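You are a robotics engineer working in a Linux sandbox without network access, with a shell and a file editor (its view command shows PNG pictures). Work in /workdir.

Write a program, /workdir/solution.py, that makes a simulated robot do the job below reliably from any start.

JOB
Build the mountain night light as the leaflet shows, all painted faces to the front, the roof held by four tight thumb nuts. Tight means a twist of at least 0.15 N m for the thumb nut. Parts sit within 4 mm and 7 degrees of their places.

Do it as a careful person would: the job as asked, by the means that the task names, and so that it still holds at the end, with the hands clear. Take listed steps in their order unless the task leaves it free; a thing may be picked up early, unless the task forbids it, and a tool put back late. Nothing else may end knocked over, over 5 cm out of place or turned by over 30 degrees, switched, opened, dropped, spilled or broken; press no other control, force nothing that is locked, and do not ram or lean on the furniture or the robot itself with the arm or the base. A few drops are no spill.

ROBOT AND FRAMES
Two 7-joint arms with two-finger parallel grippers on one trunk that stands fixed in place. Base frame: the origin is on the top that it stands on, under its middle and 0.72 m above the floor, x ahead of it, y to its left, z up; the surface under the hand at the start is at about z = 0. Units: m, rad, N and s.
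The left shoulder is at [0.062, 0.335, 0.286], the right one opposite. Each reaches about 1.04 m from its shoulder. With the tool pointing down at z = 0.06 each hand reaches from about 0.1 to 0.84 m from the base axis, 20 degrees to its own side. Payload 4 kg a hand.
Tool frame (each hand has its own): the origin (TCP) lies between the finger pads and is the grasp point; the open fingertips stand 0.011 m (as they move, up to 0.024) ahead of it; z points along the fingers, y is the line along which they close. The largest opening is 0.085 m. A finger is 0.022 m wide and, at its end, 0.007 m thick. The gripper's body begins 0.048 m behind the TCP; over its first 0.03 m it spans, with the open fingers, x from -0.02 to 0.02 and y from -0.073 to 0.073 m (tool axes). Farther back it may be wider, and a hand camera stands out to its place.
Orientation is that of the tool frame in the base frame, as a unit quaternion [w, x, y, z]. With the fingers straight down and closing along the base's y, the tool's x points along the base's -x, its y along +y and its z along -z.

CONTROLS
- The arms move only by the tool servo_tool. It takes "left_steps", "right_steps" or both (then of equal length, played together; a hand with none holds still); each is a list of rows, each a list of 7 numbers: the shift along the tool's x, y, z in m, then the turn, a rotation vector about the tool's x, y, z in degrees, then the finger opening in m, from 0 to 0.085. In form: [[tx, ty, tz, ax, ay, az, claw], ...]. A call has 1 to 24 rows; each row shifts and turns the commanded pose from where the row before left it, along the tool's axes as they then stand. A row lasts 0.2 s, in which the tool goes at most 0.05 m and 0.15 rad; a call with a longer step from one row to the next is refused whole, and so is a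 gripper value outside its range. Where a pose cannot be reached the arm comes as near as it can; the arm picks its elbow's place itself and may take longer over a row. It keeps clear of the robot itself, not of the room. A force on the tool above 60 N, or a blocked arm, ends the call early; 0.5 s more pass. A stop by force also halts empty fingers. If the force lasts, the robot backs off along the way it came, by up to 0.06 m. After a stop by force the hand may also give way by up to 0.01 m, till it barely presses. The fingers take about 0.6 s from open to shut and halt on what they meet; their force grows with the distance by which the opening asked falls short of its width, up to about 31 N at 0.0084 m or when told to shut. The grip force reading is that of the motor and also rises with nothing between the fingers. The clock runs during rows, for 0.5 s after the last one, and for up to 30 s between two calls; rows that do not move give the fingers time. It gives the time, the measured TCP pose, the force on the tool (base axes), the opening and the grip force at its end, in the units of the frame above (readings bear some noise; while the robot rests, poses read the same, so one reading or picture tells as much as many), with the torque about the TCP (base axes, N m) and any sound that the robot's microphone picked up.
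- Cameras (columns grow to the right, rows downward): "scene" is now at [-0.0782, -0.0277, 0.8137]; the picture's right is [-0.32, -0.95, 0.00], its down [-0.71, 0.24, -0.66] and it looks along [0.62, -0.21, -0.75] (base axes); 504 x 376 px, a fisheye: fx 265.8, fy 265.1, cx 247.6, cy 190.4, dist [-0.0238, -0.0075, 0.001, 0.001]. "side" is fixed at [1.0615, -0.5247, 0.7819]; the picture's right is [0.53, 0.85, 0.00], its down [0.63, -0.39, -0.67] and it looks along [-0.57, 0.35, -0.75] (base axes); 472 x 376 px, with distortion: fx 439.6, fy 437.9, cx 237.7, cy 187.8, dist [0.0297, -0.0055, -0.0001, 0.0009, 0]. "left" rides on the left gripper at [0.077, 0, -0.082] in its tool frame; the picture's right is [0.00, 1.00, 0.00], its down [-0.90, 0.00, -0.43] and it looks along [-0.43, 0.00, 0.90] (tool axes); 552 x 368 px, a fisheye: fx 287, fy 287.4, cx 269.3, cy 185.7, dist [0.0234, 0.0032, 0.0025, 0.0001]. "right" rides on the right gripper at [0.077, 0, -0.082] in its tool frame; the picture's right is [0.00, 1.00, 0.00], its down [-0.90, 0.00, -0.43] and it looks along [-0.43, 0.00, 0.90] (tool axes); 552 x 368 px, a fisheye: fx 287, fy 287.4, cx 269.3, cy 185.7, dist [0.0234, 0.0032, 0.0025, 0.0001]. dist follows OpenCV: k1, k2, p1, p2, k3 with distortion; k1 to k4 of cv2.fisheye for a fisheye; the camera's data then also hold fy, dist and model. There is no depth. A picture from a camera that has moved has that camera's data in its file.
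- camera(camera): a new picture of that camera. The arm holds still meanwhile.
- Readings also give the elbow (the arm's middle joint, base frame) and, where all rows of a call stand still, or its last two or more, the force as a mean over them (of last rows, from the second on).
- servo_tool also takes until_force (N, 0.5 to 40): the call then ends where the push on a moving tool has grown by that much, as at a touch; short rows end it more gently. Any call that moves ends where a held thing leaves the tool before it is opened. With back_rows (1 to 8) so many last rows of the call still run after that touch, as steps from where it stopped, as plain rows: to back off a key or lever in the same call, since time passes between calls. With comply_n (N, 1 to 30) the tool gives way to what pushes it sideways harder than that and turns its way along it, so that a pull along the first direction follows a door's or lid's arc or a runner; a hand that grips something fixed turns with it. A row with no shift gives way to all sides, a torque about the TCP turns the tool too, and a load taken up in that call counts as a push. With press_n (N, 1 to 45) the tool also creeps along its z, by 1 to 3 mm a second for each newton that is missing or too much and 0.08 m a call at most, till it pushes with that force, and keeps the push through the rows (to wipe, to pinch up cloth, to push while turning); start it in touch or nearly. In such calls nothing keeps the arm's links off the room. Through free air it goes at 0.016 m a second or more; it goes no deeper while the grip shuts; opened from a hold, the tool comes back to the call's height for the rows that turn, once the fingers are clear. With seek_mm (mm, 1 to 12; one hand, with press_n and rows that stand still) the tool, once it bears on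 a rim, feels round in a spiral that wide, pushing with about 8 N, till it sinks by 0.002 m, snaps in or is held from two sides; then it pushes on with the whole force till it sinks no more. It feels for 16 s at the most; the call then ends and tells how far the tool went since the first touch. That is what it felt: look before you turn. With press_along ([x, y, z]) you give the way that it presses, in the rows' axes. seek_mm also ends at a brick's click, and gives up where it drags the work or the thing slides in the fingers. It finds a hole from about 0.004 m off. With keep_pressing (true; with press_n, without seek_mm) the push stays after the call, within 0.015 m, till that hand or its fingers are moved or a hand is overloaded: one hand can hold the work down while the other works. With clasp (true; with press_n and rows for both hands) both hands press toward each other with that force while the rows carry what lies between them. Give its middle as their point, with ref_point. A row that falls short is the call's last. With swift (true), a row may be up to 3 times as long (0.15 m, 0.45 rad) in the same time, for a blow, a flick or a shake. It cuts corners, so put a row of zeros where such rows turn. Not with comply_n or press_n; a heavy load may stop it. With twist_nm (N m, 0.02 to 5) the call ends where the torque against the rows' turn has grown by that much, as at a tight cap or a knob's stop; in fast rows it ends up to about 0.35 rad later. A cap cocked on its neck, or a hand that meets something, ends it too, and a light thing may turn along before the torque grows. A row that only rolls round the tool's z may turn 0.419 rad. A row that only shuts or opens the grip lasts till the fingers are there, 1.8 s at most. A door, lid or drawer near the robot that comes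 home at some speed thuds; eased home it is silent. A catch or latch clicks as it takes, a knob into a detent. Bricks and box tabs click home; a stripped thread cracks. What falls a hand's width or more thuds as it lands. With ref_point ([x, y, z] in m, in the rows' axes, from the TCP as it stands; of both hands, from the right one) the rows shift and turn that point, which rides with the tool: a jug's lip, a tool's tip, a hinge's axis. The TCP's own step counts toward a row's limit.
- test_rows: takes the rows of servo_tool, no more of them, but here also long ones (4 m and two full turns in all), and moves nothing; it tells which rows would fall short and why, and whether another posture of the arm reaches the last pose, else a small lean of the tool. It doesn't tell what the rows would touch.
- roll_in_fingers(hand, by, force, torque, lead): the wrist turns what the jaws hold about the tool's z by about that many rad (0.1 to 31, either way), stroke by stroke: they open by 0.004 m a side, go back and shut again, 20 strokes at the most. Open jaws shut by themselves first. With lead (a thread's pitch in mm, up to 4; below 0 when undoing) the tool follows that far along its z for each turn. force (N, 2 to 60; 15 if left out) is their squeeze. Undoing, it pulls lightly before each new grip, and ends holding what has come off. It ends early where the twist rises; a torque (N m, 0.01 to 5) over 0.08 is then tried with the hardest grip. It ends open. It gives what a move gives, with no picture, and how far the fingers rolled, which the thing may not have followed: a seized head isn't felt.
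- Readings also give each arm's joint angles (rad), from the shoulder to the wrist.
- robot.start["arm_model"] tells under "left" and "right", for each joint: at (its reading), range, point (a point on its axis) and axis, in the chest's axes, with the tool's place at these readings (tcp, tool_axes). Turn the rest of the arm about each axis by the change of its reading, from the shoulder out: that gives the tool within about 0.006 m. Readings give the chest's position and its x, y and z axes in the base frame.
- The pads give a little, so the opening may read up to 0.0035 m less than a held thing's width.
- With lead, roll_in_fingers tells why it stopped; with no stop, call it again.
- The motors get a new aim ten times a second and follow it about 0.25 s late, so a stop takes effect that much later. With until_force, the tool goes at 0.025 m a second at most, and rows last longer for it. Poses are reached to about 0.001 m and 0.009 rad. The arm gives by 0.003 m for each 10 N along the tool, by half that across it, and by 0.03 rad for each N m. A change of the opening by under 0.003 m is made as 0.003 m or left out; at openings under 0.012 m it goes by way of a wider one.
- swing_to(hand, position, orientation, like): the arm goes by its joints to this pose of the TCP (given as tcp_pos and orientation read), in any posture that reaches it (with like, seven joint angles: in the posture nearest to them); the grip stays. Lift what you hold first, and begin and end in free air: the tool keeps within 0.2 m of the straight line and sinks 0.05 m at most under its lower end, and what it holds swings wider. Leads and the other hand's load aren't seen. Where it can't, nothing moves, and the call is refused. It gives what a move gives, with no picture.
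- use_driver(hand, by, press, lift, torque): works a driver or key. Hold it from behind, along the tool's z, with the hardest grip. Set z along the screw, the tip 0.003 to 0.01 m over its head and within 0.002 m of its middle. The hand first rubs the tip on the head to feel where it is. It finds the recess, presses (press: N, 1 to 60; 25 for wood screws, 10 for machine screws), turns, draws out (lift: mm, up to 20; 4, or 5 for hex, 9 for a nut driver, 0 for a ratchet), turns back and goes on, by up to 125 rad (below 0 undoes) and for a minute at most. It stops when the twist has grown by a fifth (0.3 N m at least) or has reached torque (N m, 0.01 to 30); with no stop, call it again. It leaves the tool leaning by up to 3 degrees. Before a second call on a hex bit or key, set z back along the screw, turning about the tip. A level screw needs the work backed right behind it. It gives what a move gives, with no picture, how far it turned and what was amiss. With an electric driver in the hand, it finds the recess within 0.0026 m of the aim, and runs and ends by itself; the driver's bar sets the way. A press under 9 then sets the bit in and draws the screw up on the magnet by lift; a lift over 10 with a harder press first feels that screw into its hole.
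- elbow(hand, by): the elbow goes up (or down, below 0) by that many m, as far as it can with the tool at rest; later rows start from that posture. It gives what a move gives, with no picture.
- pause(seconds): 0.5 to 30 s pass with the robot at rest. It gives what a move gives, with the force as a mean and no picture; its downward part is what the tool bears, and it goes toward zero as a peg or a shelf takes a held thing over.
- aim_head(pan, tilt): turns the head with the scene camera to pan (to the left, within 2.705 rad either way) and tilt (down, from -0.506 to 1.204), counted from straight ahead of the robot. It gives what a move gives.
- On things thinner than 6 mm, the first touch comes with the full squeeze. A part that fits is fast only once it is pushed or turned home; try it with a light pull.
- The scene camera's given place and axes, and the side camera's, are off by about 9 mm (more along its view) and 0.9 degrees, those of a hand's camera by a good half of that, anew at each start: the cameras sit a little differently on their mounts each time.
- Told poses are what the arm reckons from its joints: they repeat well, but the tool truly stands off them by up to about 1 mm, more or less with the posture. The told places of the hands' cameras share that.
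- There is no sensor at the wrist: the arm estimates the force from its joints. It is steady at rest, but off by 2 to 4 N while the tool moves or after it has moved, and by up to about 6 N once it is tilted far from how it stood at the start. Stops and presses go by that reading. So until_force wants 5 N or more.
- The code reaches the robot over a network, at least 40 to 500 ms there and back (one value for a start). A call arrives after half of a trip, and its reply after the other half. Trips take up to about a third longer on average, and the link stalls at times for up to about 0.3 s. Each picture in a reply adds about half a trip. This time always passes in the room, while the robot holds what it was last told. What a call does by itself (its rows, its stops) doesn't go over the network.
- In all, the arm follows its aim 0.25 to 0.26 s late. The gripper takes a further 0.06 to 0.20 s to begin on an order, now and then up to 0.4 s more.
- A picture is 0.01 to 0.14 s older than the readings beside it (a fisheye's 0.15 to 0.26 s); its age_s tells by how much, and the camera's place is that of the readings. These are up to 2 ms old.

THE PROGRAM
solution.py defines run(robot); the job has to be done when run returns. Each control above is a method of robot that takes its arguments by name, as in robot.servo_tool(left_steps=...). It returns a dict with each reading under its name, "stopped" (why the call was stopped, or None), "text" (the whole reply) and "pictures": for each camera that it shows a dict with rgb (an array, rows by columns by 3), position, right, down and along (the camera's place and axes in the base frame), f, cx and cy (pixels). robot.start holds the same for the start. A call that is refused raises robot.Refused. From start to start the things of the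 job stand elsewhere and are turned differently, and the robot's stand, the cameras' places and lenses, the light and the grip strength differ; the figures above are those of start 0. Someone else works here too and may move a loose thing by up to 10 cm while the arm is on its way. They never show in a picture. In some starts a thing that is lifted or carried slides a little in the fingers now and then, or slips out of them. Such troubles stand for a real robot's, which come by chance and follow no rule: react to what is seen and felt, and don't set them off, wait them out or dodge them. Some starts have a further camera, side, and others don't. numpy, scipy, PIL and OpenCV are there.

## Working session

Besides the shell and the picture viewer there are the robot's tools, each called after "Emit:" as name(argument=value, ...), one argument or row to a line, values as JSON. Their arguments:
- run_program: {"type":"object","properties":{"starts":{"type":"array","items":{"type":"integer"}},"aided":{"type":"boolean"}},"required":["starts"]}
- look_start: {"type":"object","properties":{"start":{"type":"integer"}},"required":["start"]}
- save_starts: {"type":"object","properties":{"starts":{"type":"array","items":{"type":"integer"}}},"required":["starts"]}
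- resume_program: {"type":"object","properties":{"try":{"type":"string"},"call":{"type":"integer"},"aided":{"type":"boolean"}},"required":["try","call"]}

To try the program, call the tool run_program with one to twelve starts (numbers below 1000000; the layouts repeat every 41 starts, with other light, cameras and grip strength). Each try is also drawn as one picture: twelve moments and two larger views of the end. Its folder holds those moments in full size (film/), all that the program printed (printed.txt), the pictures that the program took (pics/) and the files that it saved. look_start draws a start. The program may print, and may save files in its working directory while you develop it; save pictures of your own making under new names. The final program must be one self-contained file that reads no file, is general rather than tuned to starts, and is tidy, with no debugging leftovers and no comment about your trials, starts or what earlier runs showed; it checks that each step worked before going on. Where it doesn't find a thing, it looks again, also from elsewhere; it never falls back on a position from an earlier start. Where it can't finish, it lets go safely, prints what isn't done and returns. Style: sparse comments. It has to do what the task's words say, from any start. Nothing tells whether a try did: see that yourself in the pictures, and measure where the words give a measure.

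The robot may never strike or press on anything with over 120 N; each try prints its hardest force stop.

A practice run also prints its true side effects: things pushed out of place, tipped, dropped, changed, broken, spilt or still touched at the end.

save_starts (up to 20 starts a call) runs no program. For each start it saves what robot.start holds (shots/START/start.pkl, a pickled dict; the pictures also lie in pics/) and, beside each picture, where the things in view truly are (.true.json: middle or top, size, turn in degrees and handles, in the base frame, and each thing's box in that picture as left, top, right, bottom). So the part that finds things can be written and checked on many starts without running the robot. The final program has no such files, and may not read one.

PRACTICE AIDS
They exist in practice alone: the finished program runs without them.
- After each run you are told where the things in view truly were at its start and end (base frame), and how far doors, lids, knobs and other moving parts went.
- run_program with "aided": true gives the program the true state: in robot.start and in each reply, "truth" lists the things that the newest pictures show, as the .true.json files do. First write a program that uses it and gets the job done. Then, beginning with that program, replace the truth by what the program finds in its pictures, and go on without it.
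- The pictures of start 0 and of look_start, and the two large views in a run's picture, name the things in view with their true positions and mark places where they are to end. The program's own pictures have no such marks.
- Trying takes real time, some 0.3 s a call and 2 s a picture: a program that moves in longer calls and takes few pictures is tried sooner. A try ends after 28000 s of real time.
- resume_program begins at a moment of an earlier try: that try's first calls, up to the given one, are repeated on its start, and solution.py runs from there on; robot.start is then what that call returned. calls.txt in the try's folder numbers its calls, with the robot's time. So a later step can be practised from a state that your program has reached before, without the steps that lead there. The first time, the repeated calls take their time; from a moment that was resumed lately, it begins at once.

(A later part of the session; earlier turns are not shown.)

Emit:
run_program(
  starts=[32,66,64,62,40],
  aided=true,
)

```text
start 32: the program ran to its end; ended at 1554 s after 663 calls; force stops 0; side effects: none; picture: runs/032_start32/film.png
truly, at the start (base frame, m): night light base middle [0.471, -0.003, 0.079], turned 43.0 degrees; title plate middle [0.379, -0.255, 0.022], turned 43.0 degrees; tent figure middle [0.558, -0.095, 0.029], turned 43.0 degrees; pine figure middle [0.516, -0.135, 0.035], turned 43.0 degrees; cabin figure middle [0.602, -0.054, 0.03], turned 43.0 degrees; forest panel middle [0.354, -0.228, 0.037], turned 43.0 degrees; hill panel middle [0.328, -0.201, 0.042], turned 43.0 degrees; mountain panel middle [0.303, -0.174, 0.054], turned 43.0 degrees; sky panel middle [0.278, -0.147, 0.063], turned 43.0 degrees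; side screen middle [0.251, -0.119, 0.063], turned 43.0 degrees; side screen middle [0.224, -0.091, 0.063], turned 43.0 degrees; light bar middle [0.392, 0.081, 0.021], turned 43.0 degrees; night light roof middle [0.592, 0.19, 0.034], turned 43.0 degrees; corner pillar middle [0.619, 0.059, 0.058], turned 43.0 degrees; corner pillar middle [0.654, 0.092, 0.058], turned 43.0 degrees; corner pillar middle [0.689, 0.125, 0.058], turned 43.0 degrees
truly, at the end (base frame, m): night light base middle [0.478, -0.002, 0.079], turned 41.0 degrees; title plate middle [0.382, -0.255, 0.022], turned 43.0 degrees; tent figure middle [0.561, -0.095, 0.029], turned 43.0 degrees; pine figure middle [0.519, -0.135, 0.035], turned 43.0 degrees; cabin figure middle [0.605, -0.054, 0.03], turned 43.0 degrees; forest panel middle [0.356, -0.228, 0.037], turned 43.0 degrees; hill panel middle [0.331, -0.201, 0.042], turned 43.0 degrees; mountain panel middle [0.306, -0.174, 0.054], turned 43.0 degrees; sky panel middle [0.28, -0.147, 0.063], turned 43.0 degrees; side screen middle [0.253, -0.119, 0.063], turned 43.0 degrees; side screen middle [0.227, -0.09, 0.063], turned 43.0 degrees; light bar middle [0.395, 0.081, 0.021], turned 43.0 degrees; night light roof middle [0.479, -0.002, 0.147], turned 41.0 degrees; corner pillar middle [0.458, -0.096, 0.084], turned 40.0 degrees; corner pillar middle [0.382, -0.01, 0.084], turned 42.0 degrees; corner pillar middle [0.499, 0.094, 0.084], turned 42.0 degrees
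ALL DONE

start 66: the program ran to its end; ended at 1712 s after 779 calls; force stops 0; side effects: none; picture: runs/032_start66/film.png
truly, at the start (base frame, m): night light base middle [0.449, -0.032, 0.079], turned 42.0 degrees; title plate middle [0.349, -0.281, 0.022], turned 42.0 degrees; tent figure middle [0.533, -0.127, 0.029], turned 42.0 degrees; pine figure middle [0.49, -0.165, 0.035], turned 42.0 degrees; cabin figure middle [0.578, -0.087, 0.03], turned 42.0 degrees; forest panel middle [0.325, -0.253, 0.037], turned 42.0 degrees; hill panel middle [0.3, -0.226, 0.042], turned 42.0 degrees; mountain panel middle [0.275, -0.198, 0.054], turned 42.0 degrees; sky panel middle [0.251, -0.17, 0.063], turned 42.0 degrees; side screen middle [0.225, -0.141, 0.063], turned 42.0 degrees; side screen middle [0.199, -0.112, 0.063], turned 42.0 degrees; light bar middle [0.372, 0.054, 0.021], turned 42.0 degrees; night light roof middle [0.575, 0.157, 0.034], turned 42.0 degrees; corner pillar middle [0.599, 0.026, 0.058], turned 42.0 degrees; corner pillar middle [0.634, 0.057, 0.058], turned 42.0 degrees; corner pillar middle [0.67, 0.089, 0.058], turned 42.0 degrees
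truly, at the end (base frame, m): night light base middle [0.458, -0.036, 0.079], turned 39.0 degrees; title plate middle [0.352, -0.282, 0.022], turned 42.0 degrees; tent figure middle [0.536, -0.128, 0.029], turned 42.0 degrees; pine figure middle [0.493, -0.167, 0.035], turned 42.0 degrees; cabin figure middle [0.581, -0.089, 0.03], turned 42.0 degrees; forest panel middle [0.327, -0.255, 0.037], turned 42.0 degrees; hill panel middle [0.303, -0.227, 0.042], turned 42.0 degrees; mountain panel middle [0.278, -0.199, 0.054], turned 42.0 degrees; sky panel middle [0.254, -0.172, 0.063], turned 42.0 degrees; side screen middle [0.228, -0.143, 0.063], turned 42.0 degrees; side screen middle [0.202, -0.113, 0.063], turned 42.0 degrees; light bar middle [0.375, 0.053, 0.021], turned 42.0 degrees; night light roof middle [0.458, -0.036, 0.147], turned 39.0 degrees; corner pillar middle [0.36, -0.041, 0.084], turned 38.0 degrees; corner pillar middle [0.482, 0.058, 0.084], turned 40.0 degrees; corner pillar middle [0.555, -0.032, 0.084], turned 39.0 degrees
nut 4 1 mishaps; ALL DONE

start 64: the program ran to its end; ended at 1577 s after 647 calls; force stops 0; side effects: none; picture: runs/032_start64/film.png
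truly, at the start (base frame, m): night light base middle [0.477, -0.2, 0.079], turned 0.0 degrees; title plate middle [0.238, -0.321, 0.022], turned 0.0 degrees; tent figure middle [0.478, -0.327, 0.029], turned 0.0 degrees; pine figure middle [0.42, -0.327, 0.035], turned 0.0 degrees; cabin figure middle [0.538, -0.326, 0.03], turned 0.0 degrees; forest panel middle [0.238, -0.284, 0.037], turned 0.0 degrees; hill panel middle [0.238, -0.247, 0.042], turned 0.0 degrees; mountain panel middle [0.238, -0.21, 0.054], turned 0.0 degrees; sky panel middle [0.237, -0.173, 0.063], turned 0.0 degrees; side screen middle [0.237, -0.134, 0.063], turned 0.0 degrees; side screen middle [0.237, -0.095, 0.063], turned 0.0 degrees; light bar middle [0.477, -0.085, 0.021], turned 0.0 degrees; night light roof middle [0.697, -0.141, 0.034], turned 0.0 degrees; corner pillar middle [0.628, -0.256, 0.058], turned 0.0 degrees; corner pillar middle [0.676, -0.255, 0.058], turned 0.0 degrees; corner pillar middle [0.724, -0.255, 0.058], turned 0.0 degrees
truly, at the end (base frame, m): night light base middle [0.482, -0.202, 0.079], turned -1.0 degrees; title plate middle [0.241, -0.322, 0.022], turned 0.0 degrees; tent figure middle [0.481, -0.327, 0.029], turned 0.0 degrees; pine figure middle [0.423, -0.328, 0.035], turned 0.0 degrees; cabin figure middle [0.541, -0.327, 0.03], turned 0.0 degrees; forest panel middle [0.24, -0.285, 0.037], turned 0.0 degrees; hill panel middle [0.24, -0.248, 0.042], turned 0.0 degrees; mountain panel middle [0.24, -0.211, 0.054], turned 0.0 degrees; sky panel middle [0.24, -0.174, 0.063], turned 0.0 degrees; side screen middle [0.239, -0.135, 0.063], turned 0.0 degrees; side screen middle [0.239, -0.096, 0.063], turned 0.0 degrees; light bar middle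 [0.479, -0.085, 0.021], turned 0.0 degrees; night light roof middle [0.482, -0.202, 0.147], turned -1.0 degrees; corner pillar middle [0.559, -0.261, 0.084], turned 0.0 degrees; corner pillar middle [0.406, -0.143, 0.084], turned -10.0 degrees; corner pillar middle [0.562, -0.145, 0.084], turned -2.0 degrees
ALL DONE

start 62: the program ran to its end; ended at 1619 s after 691 calls; force stops 0; side effects: none; picture: runs/032_start62/film.png
truly, at the start (base frame, m): night light base middle [0.458, -0.16, 0.079], turned 6.0 degrees; title plate middle [0.231, -0.304, 0.022], turned 6.0 degrees; tent figure middle [0.471, -0.286, 0.029], turned 6.0 degrees; pine figure middle [0.413, -0.292, 0.035], turned 6.0 degrees; cabin figure middle [0.53, -0.28, 0.03], turned 6.0 degrees; forest panel middle [0.228, -0.267, 0.037], turned 6.0 degrees; hill panel middle [0.224, -0.23, 0.042], turned 6.0 degrees; mountain panel middle [0.22, -0.193, 0.054], turned 6.0 degrees; sky panel middle [0.216, -0.157, 0.063], turned 6.0 degrees; side screen middle [0.212, -0.118, 0.063], turned 6.0 degrees; side screen middle [0.208, -0.079, 0.063], turned 6.0 degrees; light bar middle [0.446, -0.045, 0.021], turned 6.0 degrees; night light roof middle [0.671, -0.08, 0.034], turned 6.0 degrees; corner pillar middle [0.613, -0.201, 0.058], turned 6.0 degrees; corner pillar middle [0.661, -0.196, 0.058], turned 6.0 degrees; corner pillar middle [0.708, -0.191, 0.058], turned 6.0 degrees
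truly, at the end (base frame, m): night light base middle [0.463, -0.162, 0.079], turned 5.0 degrees; title plate middle [0.234, -0.304, 0.022], turned 6.0 degrees; tent figure middle [0.474, -0.286, 0.029], turned 6.0 degrees; pine figure middle [0.416, -0.292, 0.035], turned 6.0 degrees; cabin figure middle [0.533, -0.28, 0.03], turned 6.0 degrees; forest panel middle [0.23, -0.267, 0.037], turned 6.0 degrees; hill panel middle [0.227, -0.23, 0.042], turned 6.0 degrees; mountain panel middle [0.223, -0.194, 0.054], turned 6.0 degrees; sky panel middle [0.219, -0.157, 0.063], turned 6.0 degrees; side screen middle [0.215, -0.118, 0.063], turned 6.0 degrees; side screen middle [0.211, -0.079, 0.063], turned 6.0 degrees; light bar middle [0.449, -0.046, 0.021], turned 6.0 degrees; night light roof middle [0.463, -0.162, 0.147], turned 5.0 degrees; corner pillar middle [0.381, -0.111, 0.084], turned 5.0 degrees; corner pillar middle [0.536, -0.097, 0.084], turned 5.0 degrees; corner pillar middle [0.39, -0.227, 0.084], turned 7.0 degrees
nut 2 1 mishaps; ALL DONE

start 40: the program ran to its end; ended at 1037 s after 583 calls; force stops 0; side effects: none; picture: runs/032_start40/film.png
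truly, at the start (base frame, m): night light base middle [0.475, -0.141, 0.079], turned 4.0 degrees; title plate middle [0.244, -0.277, 0.022], turned 4.0 degrees; tent figure middle [0.484, -0.267, 0.029], turned 4.0 degrees; pine figure middle [0.426, -0.271, 0.035], turned 4.0 degrees; cabin figure middle [0.544, -0.263, 0.03], turned 4.0 degrees; forest panel middle [0.242, -0.24, 0.037], turned 4.0 degrees; hill panel middle [0.239, -0.203, 0.042], turned 4.0 degrees; mountain panel middle [0.237, -0.166, 0.054], turned 4.0 degrees; sky panel middle [0.234, -0.129, 0.063], turned 4.0 degrees; side screen middle [0.231, -0.09, 0.063], turned 4.0 degrees; side screen middle [0.229, -0.051, 0.063], turned 4.0 degrees; light bar middle [0.468, -0.026, 0.021], turned 4.0 degrees; night light roof middle [0.691, -0.069, 0.034], turned 4.0 degrees; corner pillar middle [0.629, -0.187, 0.058], turned 4.0 degrees; corner pillar middle [0.677, -0.184, 0.058], turned 4.0 degrees; corner pillar middle [0.725, -0.181, 0.058], turned 4.0 degrees
truly, at the end (base frame, m): night light base middle [0.479, -0.143, 0.079], turned 6.0 degrees; title plate middle [0.485, -0.202, 0.036], turned 5.0 degrees; tent figure middle [0.483, -0.181, 0.043], turned 5.0 degrees; pine figure middle [0.442, -0.186, 0.049], turned 5.0 degrees; cabin figure middle [0.523, -0.178, 0.044], turned 5.0 degrees; forest panel middle [0.482, -0.161, 0.051], turned 5.0 degrees; hill panel middle [0.48, -0.141, 0.056], turned 5.0 degrees; mountain panel middle [0.478, -0.121, 0.068], turned 5.0 degrees; sky panel middle [0.474, -0.084, 0.077], turned 5.0 degrees; side screen middle [0.232, -0.09, 0.063], turned 4.0 degrees; side screen middle [0.229, -0.051, 0.063], turned 4.0 degrees; light bar middle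 [0.476, -0.102, 0.035], turned -174.0 degrees; night light roof middle [0.691, -0.069, 0.034], turned 4.0 degrees; corner pillar middle [0.629, -0.187, 0.058], turned 4.0 degrees; corner pillar middle [0.677, -0.184, 0.058], turned 4.0 degrees; corner pillar middle [0.725, -0.181, 0.058], turned 4.0 degrees
title plate 3 mishaps; mountain 1 mishaps; light bar 1 mishaps;
```

```bash
cd /workdir; grep "SWEEP\|UNDO\|TROUBLE" runs/032_start*/log.txt | sed 's/runs.032_//; s/.log.txt//'
```

```text
start32:[370 1045s] SWEEP [0.03 0.06 0.15 0.21 0.28 0.28 0.11] 0.35
start32:[427 1148s] SWEEP [0.16 0.1  0.16 0.25 0.05 0.12 0.04] 0.2
start32:[483 1247s] SWEEP [0.15 0.19 0.21 0.25 0.17 0.08 0.15] 0.2
start32:[540 1350s] SWEEP [0.22 0.29 0.16 0.18 0.14 0.16 0.16] 0.2
start32:[598 1445s] UNDO [-0.16 -0.07  0.1  -0.24 -0.16 -0.28 -0.17  0.09 -0.13 -0.04 -0.07]
start32:[657 1540s] UNDO [-0.12 -0.04 -0.02 -0.11 -0.15 -0.23 -0.2  -0.17 -0.15 -0.33 -0.26]
start40:[99 200s] TROUBLE it does not go in
start40:[177 314s] TROUBLE it does not go in
start40:[247 439s] TROUBLE it does not go in
start40:[429 754s] TROUBLE it does not go in
start40:[454 794s] TROUBLE it slipped out of the fingers
start62:[203 481s] TROUBLE the fingers did not close on it
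start62:[398 1113s] SWEEP [0.18 0.11 0.02 0.21 0.17 0.05 0.07] 0.17
start62:[456 1221s] SWEEP [-0.07  0.09  0.14  0.23  0.16  0.11  0.09] 0.06
start62:[512 1319s] SWEEP [0.12 0.19 0.14 0.12 0.05 0.1  0.09] 0.15
start62:[567 1412s] SWEEP [0.17 0.14 0.11 0.12 0.13 0.09 0.13] 0.31
start62:[625 1508s] UNDO [-0.03  0.02  0.08 -0.1  -0.06 -0.02 -0.03 -0.07 -0.18 -0.24  0.16]
start62:[685 1604s] UNDO [-0.07 -0.04 -0.06 -0.17 -0.18 -0.13 -0.12 -0.19 -0.1   0.03 -0.22]
start64:[360 1073s] SWEEP [0.31 0.15 0.22 0.17 0.1  0.13 0.18] 0.3
start64:[416 1176s] SWEEP [0.1  0.12 0.14 0.17 0.19 0.08 0.06] 0.18
start64:[470 1271s] SWEEP [0.2  0.15 0.12 0.12 0.22 0.13 0.13] 0.29
start64:[524 1365s] SWEEP [0.2  0.16 0.1  0.12 0.17 0.14 0.11] 0.2
start64:[582 1463s] UNDO [-0.37 -0.15 -0.13 -0.14 -0.04 -0.07 -0.12 -0.2  -0.13 -0.05 -0.16]
start64:[641 1561s] UNDO [-0.12 -0.04  0.   -0.11 -0.16 -0.13 -0.14 -0.12 -0.14 -0.25 -0.16]
start66:[381 926s] TROUBLE it does not go in
start66:[478 1187s] SWEEP [0.06 0.07 0.12 0.15 0.11 0.1  0.13] 0.37
start66:[536 1290s] SWEEP [0.14 0.17 0.13 0.12 0.1  0.1  0.14] 0.24
start66:[591 1384s] SWEEP [0.1  0.08 0.09 0.1  0.16 0.14 0.14] 0.24
start66:[650 1491s] SWEEP [0.03 0.05 0.07 0.13 0.16 0.18 0.12] 0.27
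start66:[711 1593s] UNDO [-0.04 -0.05 -0.11 -0.18 -0.21 -0.04 -0.1  -0.05 -0.07 -0.17 -0.11]
start66:[773 1696s] UNDO [-0.08 -0.26 -0.12 -0.08 -0.05 -0.04 -0.08 -0.14 -0.12 -0.07 -0.02]
```

```bash
cd /workdir && cat runs/032_start40/log.txt | cut -c1-200 | head -150; cat src/38_hands.py
```

```text
[0 0s] == survey
[5 15s]   sight 0.99 830
[8 20s]   sight 0.99 830
[11 25s]   sight 0.99 830
[14 29s]   sight 0.99 830
[17 35s]   sight 0.99 830
[20 39s]   sight 0.99 830
[20 39s] calibrated right 5 0.11 [-0.58  3.15  5.24  1.3   0.01  0.09] [ 476.47 -140.58   34.38    3.13    0.      0.  ]
[26 57s]   sight 0.99 830
[29 62s]   sight 0.99 830
[32 66s]   sight 0.99 830
[35 72s]   sight 0.99 830
[38 76s]   sight 0.99 830
[38 76s] calibrated left 5 0.11 [-1.22 -1.49 -0.71  0.18 -0.4  -0.52] [ 475.78 -140.21   34.16    3.8     0.      0.  ]
[52 101s]   search panel rack -14.16 [-240.28   -4.53  -14.16   -0.47    0.      0.  ] 0.7 [187] [269]
[52 101s]   search panel rack -14.16 [258.97  65.06 -14.16 -90.48   0.     0.  ] 0.29 [104] [356]
[52 101s]   search panel rack -14.16 [-240.21   13.59  -14.16   -0.51    0.      0.  ] 0.47 [122] [260]
[52 101s]   search figure rack -14.16 [   1.74 -126.03  -14.16    0.07    0.      0.  ] 0.58 [282] [483]
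[52 101s]   search figure rack -14.16 [  20.19 -125.95  -14.16    0.27    0.      0.  ] 0.44 [212] [487]
[52 101s]   search figure rack -14.16 [216.12 115.36 -14.16  -0.22   0.     0.  ] 0.28 [92] [325]
[52 101s]   search light bar -0.16 [  2.06 115.06  -0.16   0.72   0.     0.  ] 0.56 [134   8  12  12  20  20] [244  20  20  20  33  30]
[52 101s]   search light bar -0.16 [-15.6  114.8   -0.16  -0.4    0.     0.  ] 0.48 [111   0  14  13  13  14] [228  20  20  20  20  33]
[52 101s]   search light bar -0.16 [ 18.88 115.43  -0.16   1.58   0.     0.  ] 0.43 [104  10  12  19  21   1] [254  20  20  33  30  30]
[52 101s]   search pillar 73.84 [198.07 -57.38  73.84   0.     0.     0.  ] 0.81 [30 35] [32 48]
[52 101s]   search pillar 73.84 [150.11 -56.91  73.84   0.     0.     0.  ] 0.81 [31 34] [32 48]
[52 101s]   search pillar 73.84 [246.24 -57.62  73.84   0.     0.     0.  ] 0.81 [21 26] [23 35]
[52 101s]   search pillar 73.84 [214.95 -94.77  73.84   0.     0.     0.  ] 0.39 [ 5 26] [32 48]
[52 101s]   search pillar 73.84 [132.86 -93.8   73.84   0.     0.     0.  ] 0.31 [11 19] [38 59]
[52 101s]   search pillar 73.84 [291.53 -80.04  73.84   0.     0.     0.  ] 0.6 [ 1 23] [16 24]
[52 101s]   search pillar 73.84 [294.06 -58.    73.84   0.     0.     0.  ] 0.93 [16 21] [16 24]
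[52 101s]   search pillar 73.84 [173.47 -94.41  73.84   0.     0.     0.  ] 0.38 [ 5 25] [32 48]
[52 101s]   search pillar 73.84 [251.23 -93.97  73.84   0.     0.     0.  ] 0.5 [ 2 22] [16 32]
[52 101s]   search pillar 73.84 [ 92.06 259.71  73.84   0.     0.     0.  ] 0.51 [13 28] [32 48]
[52 101s]   search roof -9.16 [221.82  56.62  -9.16  -0.59   0.     0.  ] 0.75 [332  79  19  12  28  11] [407 144  28  16  36  12]
[52 101s]   search roof -9.16 [206.75  56.74  -9.16  -0.5    0.     0.  ] 0.35 [167  55   7   0   9   0] [424 144  24  24  36  19]
[52 101s]   search roof -9.16 [-1.5  -6.58 -9.16 -2.23  0.    0.  ] 0.23 [120  94   7   0   4   0] [629 222  36  36  36  36]
[52 101s]   search nut -12.16 [ 190.59 -119.93  -12.16    0.      0.      0.  ] 0.95 [32 59] [32 64]
[52 101s]   search nut -12.16 [ 246.38 -120.45  -12.16    0.      0.      0.  ] 0.86 [29 54] [32 64]
[52 101s]   search nut -12.16 [ 134.65 -119.66  -12.16    0.      0.      0.  ] 0.71 [34 68] [48 96]
[52 101s]   search nut -12.16 [239.58 -70.66 -12.16   0.     0.     0.  ] 0.52 [16 34] [32 64]
[52 101s]   search nut -12.16 [144.44 116.83 -12.16   0.     0.     0.  ] 0.36 [24 17] [37 78]
[52 101s]   search nut -12.16 [222.86 -71.53 -12.16   0.     0.     0.  ] 0.46 [15 29] [32 64]
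[52 101s]   search nut -12.16 [175.08 -69.71 -12.16   0.     0.     0.  ] 0.46 [16 33] [32 74]
[52 101s]   search nut -12.16 [ 300.78 -100.78  -12.16    0.      0.      0.  ] 0.98 [15 32] [16 32]
[52 101s]   search nut -12.16 [303.93 -71.35 -12.16   0.     0.     0.  ] 0.94 [16 29] [16 32]
[52 101s]   search nut -12.16 [245.98  60.06 -12.16   0.     0.     0.  ] 0.23 [ 0 22] [32 64]
[53 119s] == title plate
[56 123s]   refit panel rack [ 1.25 -1.94  0.12 -0.16] 0.97 150
[56 123s]   chose [-19.3   -0.    29.36 180.   -16.   180.  ] 0.77
[62 137s]   gripped [-0.44 -0.63 -0.59 -0.08 -0.02 -0.09] 4.0 22.3 [-0.4 -3.1  1.8]
[66 143s]   refit base [ 1.44 -1.13  0.35 -0.62] 0.99 544
[70 148s]   refit base [-0.31  0.31  0.11  0.03] 0.99 425
[73 156s]   entry (0, 0) 5 [-0.43  0.04  9.54] [-2.2  1.1  3. ]
[75 160s]   entry (0, 0) 8 [-0.13  0.12  3.44] [-1.9  0.8  2.7]
[77 163s]   entry (0, 0) 10 [0.68 0.17 2.94] [-0.7 -0.2  3.1]
[81 170s]   entry (0, 0) 5 [-0.04 -0.09  2.74] [-2.  -0.4  2.4]
[83 173s]   entry (0, 0) 8 [-0.23  0.02  2.74] [-3.3 -0.8  2.1]
[85 176s]   entry (0, 0) 10 [-0.12  0.22  2.74] [-1.8  0.4  2.6]
[99 200s]   in hand [-0.49 -0.81] 0.72 [ 1.47  5.75 -9.33] 0.91 434
[99 200s] TROUBLE it does not go in
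[102 205s] ==  title plate+1
[105 208s]   refit base [ 0.3  -0.56  0.22  0.03] 0.99 396
[109 212s]   refit base [-0.51  0.16 -0.24  0.09] 0.99 373
[111 219s]   entry (0, 0) 5 [-0.55  0.53 16.34] [-3.7 -0.8  1.7]
[113 223s]   entry (0, 0) 8 [ 0.33  0.18 10.94] [-5.9 -0.3  3.7]
[116 226s]   entry (0, 0) 5 [ 0.18 -0.71 14.84] [-3.2 -0.3  2.6]
[118 230s]   entry (0, 0) 8 [-0.12  1.11 12.04] [-3.1 -1.2  3.1]
[121 234s]   entry (-0.6, 0) 5 [-0.19 -0.09 12.24] [-2.   0.5  4.3]
[124 238s]   entry (0.6, 0) 5 [ 0.8  -0.25 12.64] [-4.9  0.7  0.8]
[127 242s]   entry (0, 0.6) 5 [ 0.32  0.08 14.84] [-2.2  0.2 -0.3]
[129 245s]   entry (0, 0.6) 8 [-0.02  1.1  12.34] [-1.6 -1.4  3.2]
[132 249s]   entry (0, -0.6) 5 [-0.23 -0.79 12.34] [-3.1 -0.8  0.8]
[135 253s]   entry (0, 0) 5 [ 0.23  0.29 13.74] [-1.6  0.7  1.3]
[137 256s]   entry (0, 0) 8 [ 0.11 -0.21 12.34] [-3.  -0.4  4.4]
[140 260s]   entry (0, 0) 5 [-0.46  0.43 12.04] [-2.6  1.5  3.7]
[143 264s]   entry (-0.7, 0.5) 5 [-0.38  0.12 12.04] [-1.1  1.   0.9]
[146 268s]   entry (0.7, -0.5) 5 [ 1.03  0.14 12.34] [-2.6  0.2  1.3]
[149 272s]   entry (-0.7, -0.5) 5 [-0.7  -0.26 11.94] [-1.2 -0.4  2.3]
[152 276s]   entry (0.7, 0.5) 5 [ 0.44  0.47 12.64] [-2.1  0.5  2.6]
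[155 281s]   entry (-1.3, 0) 5 [-0.67  0.24 11.74] [-1.4 -0.1  1.8]
[158 284s]   entry (1.3, 0) 5 [ 1.02 -0.06 13.24] [-5.   0.5  3.1]
[161 288s]   entry (0, 1.2) 5 [-0.23  1.01 11.94] [-1.8  1.   2.4]
[164 292s]   entry (0, -1.2) 5 [ 0.28 -0.72 12.64] [-2.5  0.1  4.1]
[177 314s]   in hand [-0.81 -0.78] 0.72 [ 0.03  0.07 -0.32] 0.94 434
[177 314s] TROUBLE it does not go in
[180 320s] ==  title plate+2
[183 323s]   refit base [ 2.4  -1.91  0.05  1.47] 0.99 385
[187 328s]   refit base [-0.36  0.29 -0.04 -0.  ] 0.99 371
[189 334s]   entry (0, 0) 5 [-0.02 -0.15 20.32] [-2.1  0.8  2.7]
[191 339s]   entry (0, 0) 8 [-0.69  0.21  5.02] [-6.2 -0.8  8. ]
[193 342s]   chose [ 12.53   0.    29.18   0.   -13.   180.  ] 0.0
[199 356s]   gripped [ 0.32  1.09 -0.2  -0.4  -0.02 -0.03] 4.5 22.1 [-1.  -1.8  0.3]
[212 378s]   in hand [ 0.44 -0.72] 0.69 [ 4.08  0.79 -0.39] 0.91 442
[215 381s]   refit base [2.39 0.6  0.1  0.55] 0.99 620
[219 386s]   refit base [-0.04 -0.65  0.42 -0.01] 0.99 508
[221 393s]   entry (0, 0) 5 [ 0.81  0.55 14.55] [-0.8 -2.6  0.8]
[223 399s]   entry (0, 0) 8 [-0.28 -0.35  1.85] [-1.5 -0.6  0.7]
[225 402s]   entry (0, 0) 10 [ 0.02 -0.38  1.75] [-1.6 -1.3  1.3]
[229 410s]   entry (0, 0) 5 [-0.13  0.14  1.85] [-1.5  0.3  2.5]
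[231 414s]   entry (0, 0) 8 [-0.05 -0.07  1.75] [-1.7 -0.2  1.7]
[233 417s]   entry (0, 0) 10 [-0.14  0.04  1.75] [-3.1 -1.2  1. ]
[247 439s]   in hand [ 0.28 -0.44] 0.64 [ 0.03 -1.24 -0.37] 0.84 444
[247 439s] TROUBLE it does not go in
[250 443s] ==  title plate+3
[253 446s]   refit base [-0.23  0.68  0.16 -0.21] 0.99 624
[257 450s]   refit base [ 0.02 -0.2   0.08 -0.13] 0.99 508
[260 461s]   entry (0, 0) 5 [0.07 0.02 0.97] [-1.5  0.5  2.4]
[262 464s] == pine
[265 467s]   refit figure rack [ 1.04 -1.76  0.04 -0.74] 1.0 180
[265 467s]   chose [  2.54   0.    42.17   0.     6.   180.  ] 1.31
[270 476s]   gripped [-0.17 -0.16 -0.32 -0.09  0.03 -0.07] 4.0 21.5 [-2.6  0.4  2.4]
[274 480s]   refit base [-0.24 -1.02 -0.39 -0.1 ] 1.0 666
[278 486s]   refit base [-0.28  0.18 -0.37  0.03] 0.99 623
[281 497s]   entry (0, 0) 5 [ 0.11 -0.55  0.04] [-1.2  1.4  0.4]
[283 500s] == tent
[286 504s]   refit figure rack [0.35 0.14 0.2  0.09] 1.0 184
[286 504s]   chose [ -1.7    0.    38.24   0.    -4.   180.  ] 0.0
[291 512s]   gripped [-0.34  0.3  -0.68 -0.12  0.02  0.12] 4.0 22.2 [-1.6 -1.5  1. ]
[295 516s]   refit base [ 0.41  0.88 -0.5  -0.05] 0.99 703
[299 521s]   refit base [-0.32 -0.26 -0.18  0.09] 0.99 596
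[302 530s]   entry (0, 0) 5 [-0.59 -0.27  6.14] [0.6 0.  2. ]
[304 535s]   entry (0, 0) 8 [-0.17 -0.11 -0.06] [-0.3  0.2  1.9]
[306 538s] == cabin
[309 542s]   refit figure rack [-0.13  0.27 -0.04 -0.22] 1.0 184
[309 542s]   chose [ -2.54   0.    40.17   0.    -6.   180.  ] 0.0
[314 550s]   gripped [-0.63  0.14  0.1  -0.23 -0.15  0.09] 4.0 22.5 [-0.6 -1.4  2.5]
[318 556s]   refit base [ 0.3   0.78 -0.13  0.01] 0.99 600
[322 561s]   refit base [-0.29 -0.15 -0.12  0.05] 0.99 377
[325 570s]   entry (0, 0) 5 [ 0.43  0.78 11.34] [-2.7 -1.3  0.3]
[328 576s]   entry (0, 0) 5 [ 0.24 -0.31  3.14] [-2.   0.6 -0.6]
[330 579s]   entry (0, 0) 8 [ 0.04 -0.29 -0.16] [ 1.  -0.4  2.4]
[332 582s] == forest
[335 586s]   refit panel rack [0.13 0.54 0.13 0.  ] 0.96 131
[335 586s]   chose [-18.5   -0.    31.96 180.   -16.   180.  ] 0.95
[341 600s]   gripped [-0.31 -1.14  0.7  -0.24 -0.12  0.4 ] 4.0 22.6 [-1.2 -2.5  0.6]
[345 607s]   refit base [-0.07 -1.18 -0.12  0.06] 0.99 442
[349 611s]   refit base [-0.21  0.27 -0.24 -0.02] 0.99 307
[352 622s]   entry (0, 0) 5 [-0.09  0.22  0.54] [-0.4 -0.9  3.4]
[354 626s] == hill
[358 634s]   refit panel rack [-0.51 -0.31 -0.03 -0.03] 0.99 142
[358 634s]   chose [ 16.7    0.    54.24   0.     4.   180.  ] 0.0
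[363 643s]   gripped [ 0.1   0.08  0.13 -0.18  0.21 -0.13] 4.0 21.8 [-0.8 -3.   1.9]
[367 649s]   refit base [-0.15  0.51 -0.33 -0.07] 0.98 546
[371 654s]   refit base [-0.09  0.    0.08 -0.04] 0.99 395
[374 662s]   entry (0, 0) 5 [ 0.76  0.29 11.84] [-1.6 -2.3  1.4]
[377 668s]   entry (0, 0) 5 [0.04 0.06 0.44] [-2.5  0.4  1.1]
[379 672s] == mountain
[382 676s]   refit panel rack [-0.39 -0.14  0.08  0.05] 0.96 170
[382 676s]   chose [-22.3    0.    82.24   0.     4.   180.  ] 0.0
[387 684s]   gripped [ 0.38  0.12  0.62  0.09 -0.24  0.01] 4.0 22.4 [-0.9  0.3  1.2]


NEAR_PECKS = [(0, 0, 0), (0, 0, 0), (-0.6, 0, 0), (0.6, 0, 0), (0, 0.6, 0), (0, -0.6, 0)]
FAR_PECKS = [(0, 0, 0.5), (0, 0, -0.5), (-0.7, 0.5, 0.3), (0.7, -0.5, 0.3), (-0.7, -0.5, -0.3), (0.7, 0.5, -0.3),
             (-1.3, 0, 0), (1.3, 0, 0), (0, 1.2, 0), (0, -1.2, 0)]
HEADROOM = 24.0
FAINT, PLAIN = 0.27, 0.55


def leaning(tool):
    return np.degrees(np.arccos(np.clip(-tool.R[2, 2], -1, 1)))


class Handler(Scene):
    """Takes parts, sets them in and gets back those that fall."""

    def __init__(self, robot):
        super().__init__(robot)
        self.source = None
        self.awkward = False
        self.mishaps = []
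        self.random = np.random.default_rng(0)

    def use(self, arm):
        if arm is self.idle:
            self.arm.park()
            self.arm, self.idle = self.idle, self.arm
            arm.travel(arm.within_reach((self.base.pose * DOWN).at_height(0.36)), 360)

    def effort(self, arm, hold, *poses, avoid=()):
        """How hard it is for an arm to reach a part's poses with some grip and keep clear of what is built."""
        tools, posts = [pose * hold for pose in poses], self.base.pose(self.posts)
        twist = max(abs(arm.turn_to(tool)[1]) for tool in tools)
        room = min(gap(tool, posts).min() for tool in tools)
        crowded = sum((abs(tools[0].inv()(other.p)[:2]) < [27 * MM, 45 * MM]).all() for other in avoid)
        return (max(map(arm.strain, tools)) + 3 * max(0.0, 6 - room) + 100 * (room < 1) + 30 * bool(crowded)
                + max(0.0, twist - 160) / 10)

    def choose(self, holds, *poses, avoid=()):
        efforts = [self.effort(self.arm, hold, *poses, avoid=avoid) for hold in holds]
        log("  chose", show(holds[np.argmin(efforts)]), min(efforts))
        if min(efforts) > 60:
            raise Trouble("the hand cannot get at it")
        return holds[np.argmin(efforts)]

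    def take(self, part, source, hold, seen=None):
        """Grips a part that stands, or leans as it was `seen` to, and lifts it free."""
        arm, start = self.arm, (seen or source) * hold
        clear = part.height + TIP - hold.p[2] / MM + 10
        part.trail.append(source.p)
        arm.claw = (part.width + (16 if seen else 10)) * MM
        arm.travel(start.raised(clear + 8))
        arm.raise_elbow()
        arm.move(start.raised(clear))
        if all(arm.feel(source * hold, force, step=5) for force in (9, 12)):
            raise Trouble("the fingers met something")
        arm.grasp(part.width)
        x, _, z = hold.R.T @ ((source.inv() * arm.pose).p - hold.p) / MM
        tilt = rotvec(hold.R.T @ source.R.T @ arm.pose.R)[1]
        arm.part, arm.hold, self.source = part, hold * place(x, 0, z, pitch=np.degrees(tilt)), source
        arm.move(arm.aim.raised(24), step=8)
        self.dev_taken()

    def let_go(self):
        arm = self.arm
        arm.jaws(min(arm.width + 8, 85))
        arm.move(arm.aim.raised(max(arm.part.height + TIP - arm.hold.p[2] / MM, 10) + 10), step=10)

    def put_down(self, pose):
        arm, tool = self.arm, pose * self.arm.hold
        arm.travel(tool.raised(HEADROOM), self.carrying_height())
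        for force in (5, 7):
            if not arm.feel(tool.raised(-12), force) or self.height_over(tool) < 1.5:
                break
        self.let_go()

    def height_over(self, pose):
        return (self.arm.pose.p[2] - pose.p[2]) / MM

    def carrying_height(self):
        return BASE_TOP + ROD_TOP + HEADROOM + max(self.arm.part.hang + self.arm.hold.p[2] / MM, TIP)

    def bring(self, seat, rim):
        """Carries the held part over its seat on the base and gives the tool's pose with the part home."""
        arm, height = self.arm, self.carrying_height()

        def home():
            return self.base.pose * seat * arm.hold

        def look():
            arm.travel(home().at_height(height * MM), height)
            return arm.look()

        if arm.part not in (self.roof, self.nut):
            self.watch_base(look)
        arm.travel(home().at_height(height * MM), height)
        if rim + BASE_TOP + seat.p[2] / MM < ROD_TOP:
            arm.move(home().raised(rim + HEADROOM), step=20)
            self.refit(self.base, arm.look(), 0.8)
        return home()

    def pecks(self):
        """The shifts and turns with which the held part is tried on its seat; they spread after each mishap."""
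        if len(self.mishaps) > 1:
            return NEAR_PECKS[:2] + list(self.random.normal(0, (1.1, 0.6, 0.4), (16, 3)))
        return NEAR_PECKS + (FAR_PECKS if self.mishaps or not self.arm.part.symmetry else [])

    def lower(self, home, rim, rest):
        """Feels the held part past a rim, down to `rest` mm over its seat, and tells whether it got there."""
        arm, threads, thin = self.arm, self.arm.part is self.pillar, self.arm.part in self.sheets
        for count, (x, y, yaw) in enumerate(self.pecks()):
            goal = home * arm.hold.inv() * place(x, y, 0, yaw) * arm.hold
            arm.move(goal.at_height(arm.aim.p[2]))
            for force in (5, 8, 10):
                arm.feel(goal.raised(rest - 5), force)
                height = self.height_over(home)
                log("  entry", (x, y), force, (arm.pose.p - home.p) / MM @ self.base.pose.R, arm.force)
                if height < rest + 1.7:
                    return threads or height > (0 if thin else rest) - 2.5
                if abs(height - rim) < 1.5:
                    break
                arm.move(goal.raised(height + 1))
            arm.move(goal.raised(max(height, rim) + 3), step=4)
            if height > rim + 2 and not threads or count and height < rim - 3 and thin:
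                break
        return False

    def insert(self, seat, rim, rest=0.0):
        """Sets the held part in, or else makes sure again of how it sits in the fingers."""
        part = self.arm.part
        if self.lower(self.bring(seat, rim), rim, rest):
            return
        if part in self.sheets:
            self.inspect()
        else:
            self.stand_aside()
        raise Trouble("it does not go in")

    def aside(self, part):
        """A part's pose on the mat behind the base."""
        return self.base.pose * place(0, 118, part.top - BASE_TOP)

    def stand_aside(self):
        part = self.arm.part
        part.pose = self.aside(part) if part.outline else self.source
        self.put_down(part.pose)

    def inspect(self):
        """Shows the held sheet to the other hand's camera, to learn how it now sits in the fingers."""
        arm, eye = self.arm, self.idle
        spot = place(*self.base.pose.p[:2] / MM, self.carrying_height(), eye.rest.yaw)
        shown = min(((spot * place(yaw=side) * arm.hold).at_height(spot.p[2]) for side in (90, -90)),
                    key=lambda pose: abs(arm.turn_to(pose)[0]) + 100 * max(0.0, abs(arm.turn_to(pose)[1]) - 165))
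        arm.travel(arm.within_reach(shown), shown.p[2] / MM)
        eye.claw = 85 * MM
        eye.travel(spot * place(220, 0, 90, pitch=40) * DOWN * SIGHT, 400)
        shots, tools = [], []
        for shift in ((0, 0, 0), (0, 30, 60), (0, -30, 40)):
            arm.move(arm.within_reach(Pose(shown.p + spot.R @ shift * MM, shown.R)))
            shots.append(eye.look())
            arm.read(eye.reply)
            tools.append(arm.pose)
        eye.park()
        self.dev_save(shots, tools)
        arm.hold = fit_in_hand(arm.part, arm.hold, shots, tools)

    def recover(self, part, seats=()):
        """Seeks a part that has gone astray and takes it the right way up."""
        places = [(self.base.pose * place(*spot)).p for spot in ((0, -90), (-220, 0), (0, 110), (220, -40))]
        searched, finds = [], []
        for point in part.trail[::-1] + places:
            if any(np.hypot(*(point - other)[:2]) < 70 * MM for other in searched):
                continue
            searched.append(point)
            search = self.survey(part, self.arm.look_closely(point), point)
            self.dev_save(search.shots, kind="drop", point=point)
            score, pose, clutter = self.find_fallen(search, point)
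            for seat in seats:
                standing, seen = search.standing(seat)
                log("  standing", standing, show(seat.inv() * seen))
                if standing > max(0.85 * score, 0.24):
                    return self.take(part, seat, self.choose(part.holds, seat, seats[-1]), seen)
            finds.append((score, pose, search.relief, clutter))
            if score > (FAINT if len(searched) == 1 and len(self.mishaps) % 4 else PLAIN):
                break
        score, *find = max(finds, key=lambda find: find[0])
        if score < FAINT:
            raise Missing(f"the {part.name} is not in sight")
        self.pick_up(part, *find, seats[-1] if seats else self.aside(part))

    def pinch(self, tool, width, margin):
        """Closes the fingers on something whose place is only roughly known, with their tips on what it lies on."""
        arm, opening = self.arm, min(width + margin, 85)
        growth = tip_at(width) - tip_at(opening)
        arm.claw = opening * MM
        arm.travel(arm.within_reach(tool * place(z=-70)))
        arm.raise_elbow()
        try:
            arm.move(tool * place(z=-35), step=20)
            for force in (6, 9):
                if not arm.feel(tool * place(z=growth + 2), force, step=2):
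                    break
            depth = tool.inv()(arm.pose.p)[2] / MM - growth
            log("  pinch", depth, arm.force)
            if depth < -4:
                raise Trouble("the fingers met something")
            arm.move(tool * place(z=depth - 0.3))
            arm.grasp(width, 4)
        except Trouble:
            arm.move(arm.within_reach(arm.aim * place(z=-70)), step=10)
            raise

    def plan_pinch(self, part, pose, relief, clutter, seat):
        """The arm, the grip and its width for a fallen part, and where to pass it on if that grip does not serve."""
        near, far, options = relief.widened(2), relief.widened(7), []
        for hold, width in [(hold, part.width) for hold in part.holds] + part.pinches:
            tool, direct = pose * hold, hold in part.holds
            if leaning(tool) > 62:
                continue
            points = tool(np.vstack([hand_points(width), hand_points(width + 10)]))
            sunk = -near.under(points).min()
            if sunk < 3:
                cost = (leaning(tool) / 2 + 8 * max(sunk - 1, 0.0) + 20 * (far.under(points).min() < -3)
                        + 30 * (not direct) + (gap(tool, clutter, hand(width + 10)) < 2).sum() / 2
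                        + self.random.uniform(0, 6 * len(self.mishaps[2:])))
                options += [(cost + 3 * arm.cramp(tool) + 5 * (direct == (arm is self.idle)), arm, hold, width)
                            for arm in (self.arm, self.idle) if arm.cramp(tool) < 10]
        for _, arm, hold, width in sorted(options, key=lambda option: option[0]):
            direct = hold in part.holds and self.effort(arm, hold, seat) < 30
            meeting = None if direct else self.meeting(arm, part, hold, width, seat)
            if direct or meeting:
                log("  pick up", len(options), _, arm.side, direct, show(hold), width, show(pose * hold))
                return arm, hold, width, meeting
        return None

    def pick_up(self, part, pose, *setting):
        part.trail.append(pose(np.mean(part.box, 0) * MM))
        plan = self.plan_pinch(part, pose, *setting)
        if not plan:
            self.shove(part, pose, *setting)
            raise Trouble("the hand cannot get at it")
        arm, hold, width, meeting = plan
        self.use(arm)
        self.pinch(pose * hold, width, 10)
        arm.part, arm.hold, self.source, self.awkward = part, hold, pose, bool(meeting)
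        arm.move(arm.aim * place(z=-15), arm.within_reach(arm.aim.raised(70)), step=8)
        if meeting:
            self.hand_over(*meeting)

    def shove(self, part, pose, relief, *setting):
        """Pushes a fallen part with the shut fingers to the nearest place where they have room to take it."""
        body, near = (pose * FACE)(part.outline[0].points), relief.widened(3)
        for length, yaw in product((20, 35, 55, 75, 100, 125, 150, 180, 210), range(0, 360, 15)):
            line = place(*body.mean(0) / MM, self.base.pose.yaw + yaw)
            behind, way = line.inv()(body)[:, 0].min() / MM, line.R[:, 0] * length * MM
            shifts = np.linspace(0 * way, way, 9)[:, None]
            if relief.under(body + shifts).min() < min(relief.under(body).min(), 0) - 2:
                continue
            for arm, turn, lean in product((self.arm, self.idle), (90, -90), (0, 25, -25)):
                start = line * grip(behind - 12, -1, lean, turn)
                end = Pose(way) * start
                if (arm.cramp(start) + arm.cramp(end) < 5 and near.under(start(hand_points(0)) + shifts).min() > -4
                        and self.plan_pinch(part, Pose(0.9 * way) * pose, relief, *setting)):
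                    log("  shove", arm.side, length, yaw, turn, lean)
                    self.use(arm)
                    arm.claw = 0.0
                    arm.travel(start * place(z=-40))
                    arm.feel(start, 7, step=2)
                    arm.move(arm.aim.raised(1.5))
                    arm.feel(end.at_height(arm.aim.p[2]), 9, step=4)
                    part.trail.append(body.mean(0) + arm.pose.p - start.p)
                    return arm.move(arm.aim * place(z=-40), step=10)

    def meeting(self, giver, part, pinch, width, seat):
        """A pose in the air and a proper grip with which the other hand can take a pinched part."""
        taker = self.arm if giver is self.idle else self.idle
        points, options = pinch(hand_points(width + 6)), []
        for hold in part.holds:
            give, take = pinch.R[:, 2], hold.R[:, 2]
            between = frames(give - take, give + take + hold.R[:, 1] / 20)
            R = frames(taker.shoulder - giver.shoulder, (0, 0, -1)) @ between.T
            pose = Pose((0.45, 0, 0.38) - R @ (pinch.p + hold.p) / 2, R)
            room, effort = gap(hold, points, hand(part.width + 16)).min(), self.effort(taker, hold, seat)
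            if give @ take < 0.4 and room > 2.5 and effort < 40:
                options.append((effort - 3 * min(room, 8), pose, hold))
        return min(options, key=lambda option: option[0])[1:] if options else None

    def hand_over(self, pose, hold):
        giver, taker, part = self.arm, self.idle, self.arm.part
        offer, target = pose * giver.hold, pose * hold * place(z=-2)
        giver.travel(place(*offer.p[:2] / MM, 320, offer.yaw) * DOWN, 300)
        giver.raise_elbow()
        giver.move(offer)
        giver.raise_elbow()
        taker.travel(place(500, taker.rest.p[1] / MM / 2, 400, target.yaw) * DOWN)
        self.arm, self.idle = taker, giver
        try:
            self.pinch(target, part.width, 16)
        except Trouble:
            self.arm, self.idle = giver, taker
            raise
        taker.part, taker.hold, self.awkward = part, hold, False
        giver.jaws(min(giver.width + 6, 85))
        giver.move(giver.aim * place(z=-20), step=5)
        giver.move(giver.aim * place(z=-90))
        giver.park()
        if taker.reversed:
            taker.park()
```

```bash
cd /workdir; nproc; uptime; tail -qn1 runs/032_start*/log.txt; for d in runs/028_start*; do echo $d $(tail -1 $d/calls.txt | cut -c1-60) $(stat -c %y $d/printed.txt | cut -c12-19); done; ls -la --time-style=full-iso runs/028_start28/ | head -20; grep -A40 "== tightening nut 2" runs/032_start62/log.txt | cut -c1-160 | head -34
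```

```text
2
 21:01:11 up 1 day, 15 min,  0 users,  load average: 0.03, 0.01, 0.00
[663 1554s] real 11719.97
[583 1036s] real 2730.01
[691 1618s] real 11087.83
[647 1576s] real 11368.13
[779 1712s] real 11873.73
runs/028_start28 740 1724.4 s servo_tool 15:51:39
runs/028_start29 765 1706.4 s servo_tool 15:34:05
runs/028_start31 869 2062.1 s servo_tool 16:26:38
runs/028_start32 700 1589.2 s servo_tool 15:37:25
runs/028_start33 770 1589.8 s servo_tool 15:35:09
runs/028_start34 868 1902.1 s servo_tool 16:11:59
runs/028_start35 721 1791.3 s servo_tool 15:50:01
runs/028_start36 791 1775.4 s servo_tool 16:04:56
runs/028_start38 726 1689.8 s servo_tool 15:43:47
runs/028_start40 1299 2691.1 s servo_tool 16:55:31
total 1832
drwxr-xr-x   4 agent agent    4096 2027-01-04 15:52:34.649911384 +0000 .
drwxr-xr-x 107 agent agent    4096 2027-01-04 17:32:26.286164101 +0000 ..
-rw-r--r--   1 agent agent   16288 1970-01-01 00:00:00.000000000 +0000 calls.txt
drwxr-xr-x   2 agent agent    4096 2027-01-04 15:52:34.589911381 +0000 film
-rw-r--r--   1 agent agent 1752949 1970-01-01 00:00:00.000000000 +0000 film.png
drwxr-xr-x   2 agent agent    4096 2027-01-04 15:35:13.888000739 +0000 pics
-rw-r--r--   1 agent agent     250 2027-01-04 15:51:39.222938325 +0000 printed.txt
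-rw-r--r--   1 agent agent   85533 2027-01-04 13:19:58.207130326 +0000 solution.py
[401 1121s] == tightening nut 2
[408 1140s]   refit base [ 0.79 -0.33 -0.1   0.26] 0.99 219
[413 1153s]   held right [-0.84 -1.59  1.29] [-2.6  0.6 10.3]
[417 1162s]   wound 50 22.7 22.1 [0.8 2.7 0.4] 0.02
[418 1164s]   shed -0.07 [ 1.4  1.5 -0.1]
[421 1168s]   wound 15 22.7 21.6 [-1.2  2.2  1.4] 0.12
[422 1170s]   shed 0.09 [-1.1  1.6  1.3]
[425 1174s]   wound 15 22.7 22.0 [-1.2  4.1  0.1] 0.22
[426 1176s]   shed 0.14 [-0.6  2.6  1.5]
[429 1181s]   wound 15 22.7 21.8 [-0.6  2.3  0.3] 0.22
[430 1182s]   shed 0.23 [-0.2  2.6  0.3]
[433 1187s]   wound 15 22.5 22.0 [1.3 5.  0.6] 0.34
[434 1188s]   shed 0.16 [0.6 1.  0.4]
[437 1193s]   wound 15 22.7 21.5 [-1.   1.2  0.1] 0.19
[438 1195s]   shed 0.11 [-1.1  1.1 -0.1]
[441 1199s]   wound 15 22.7 21.5 [-0.2  1.7 -0.4] 0.14
[442 1201s]   shed 0.09 [-0.2  1.7 -0.5]
[451 1212s]   pressed 38 [-0.4  -1.29 -0.66] [-2.1  1.8 36.4] 9.2 0.14
[452 1215s]   shed 0.06 [0.8 2.9 0.8] 12.5
[456 1221s] SWEEP [-0.07  0.09  0.14  0.23  0.16  0.11  0.09] 0.06
[459 1229s] == tightening nut 3
[464 1240s]   refit base [ 0.5  -0.57 -0.18  0.07] 0.97 214
[469 1252s]   held left [-0.65 -0.68  0.89] [-1.7  3.7 10.1]
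[473 1261s]   wound 50 22.7 21.5 [-0.5 -1.5 -0.4] 0.26
[474 1263s]   shed 0.12 [-0.7 -1.5 -0.5]
[477 1267s]   wound 15 22.7 21.7 [-0.5  0.1 -0.3] 0.25
[478 1269s]   shed 0.19 [-1.1 -0.5 -0.5]
[481 1274s]   wound 15 22.7 21.4 [-2.   0.2 -1.3] 0.24
[482 1275s]   shed 0.14 [-1.4  0.1 -1.2]
[485 1280s]   wound 15 22.5 21.7 [-1.6 -1.1  0.6] 0.39
[486 1281s]   shed 0.12 [-0.9 -1.1  0. ]
[489 1286s]   wound 15 22.7 21.6 [-1.1 -0.6 -1.2] 0.09
[490 1287s]   shed 0.05 [-1.6 -0.8 -1.1]
[493 1292s]   wound 15 22.7 21.8 [-0.3 -1.  -0.1] 0.17
```

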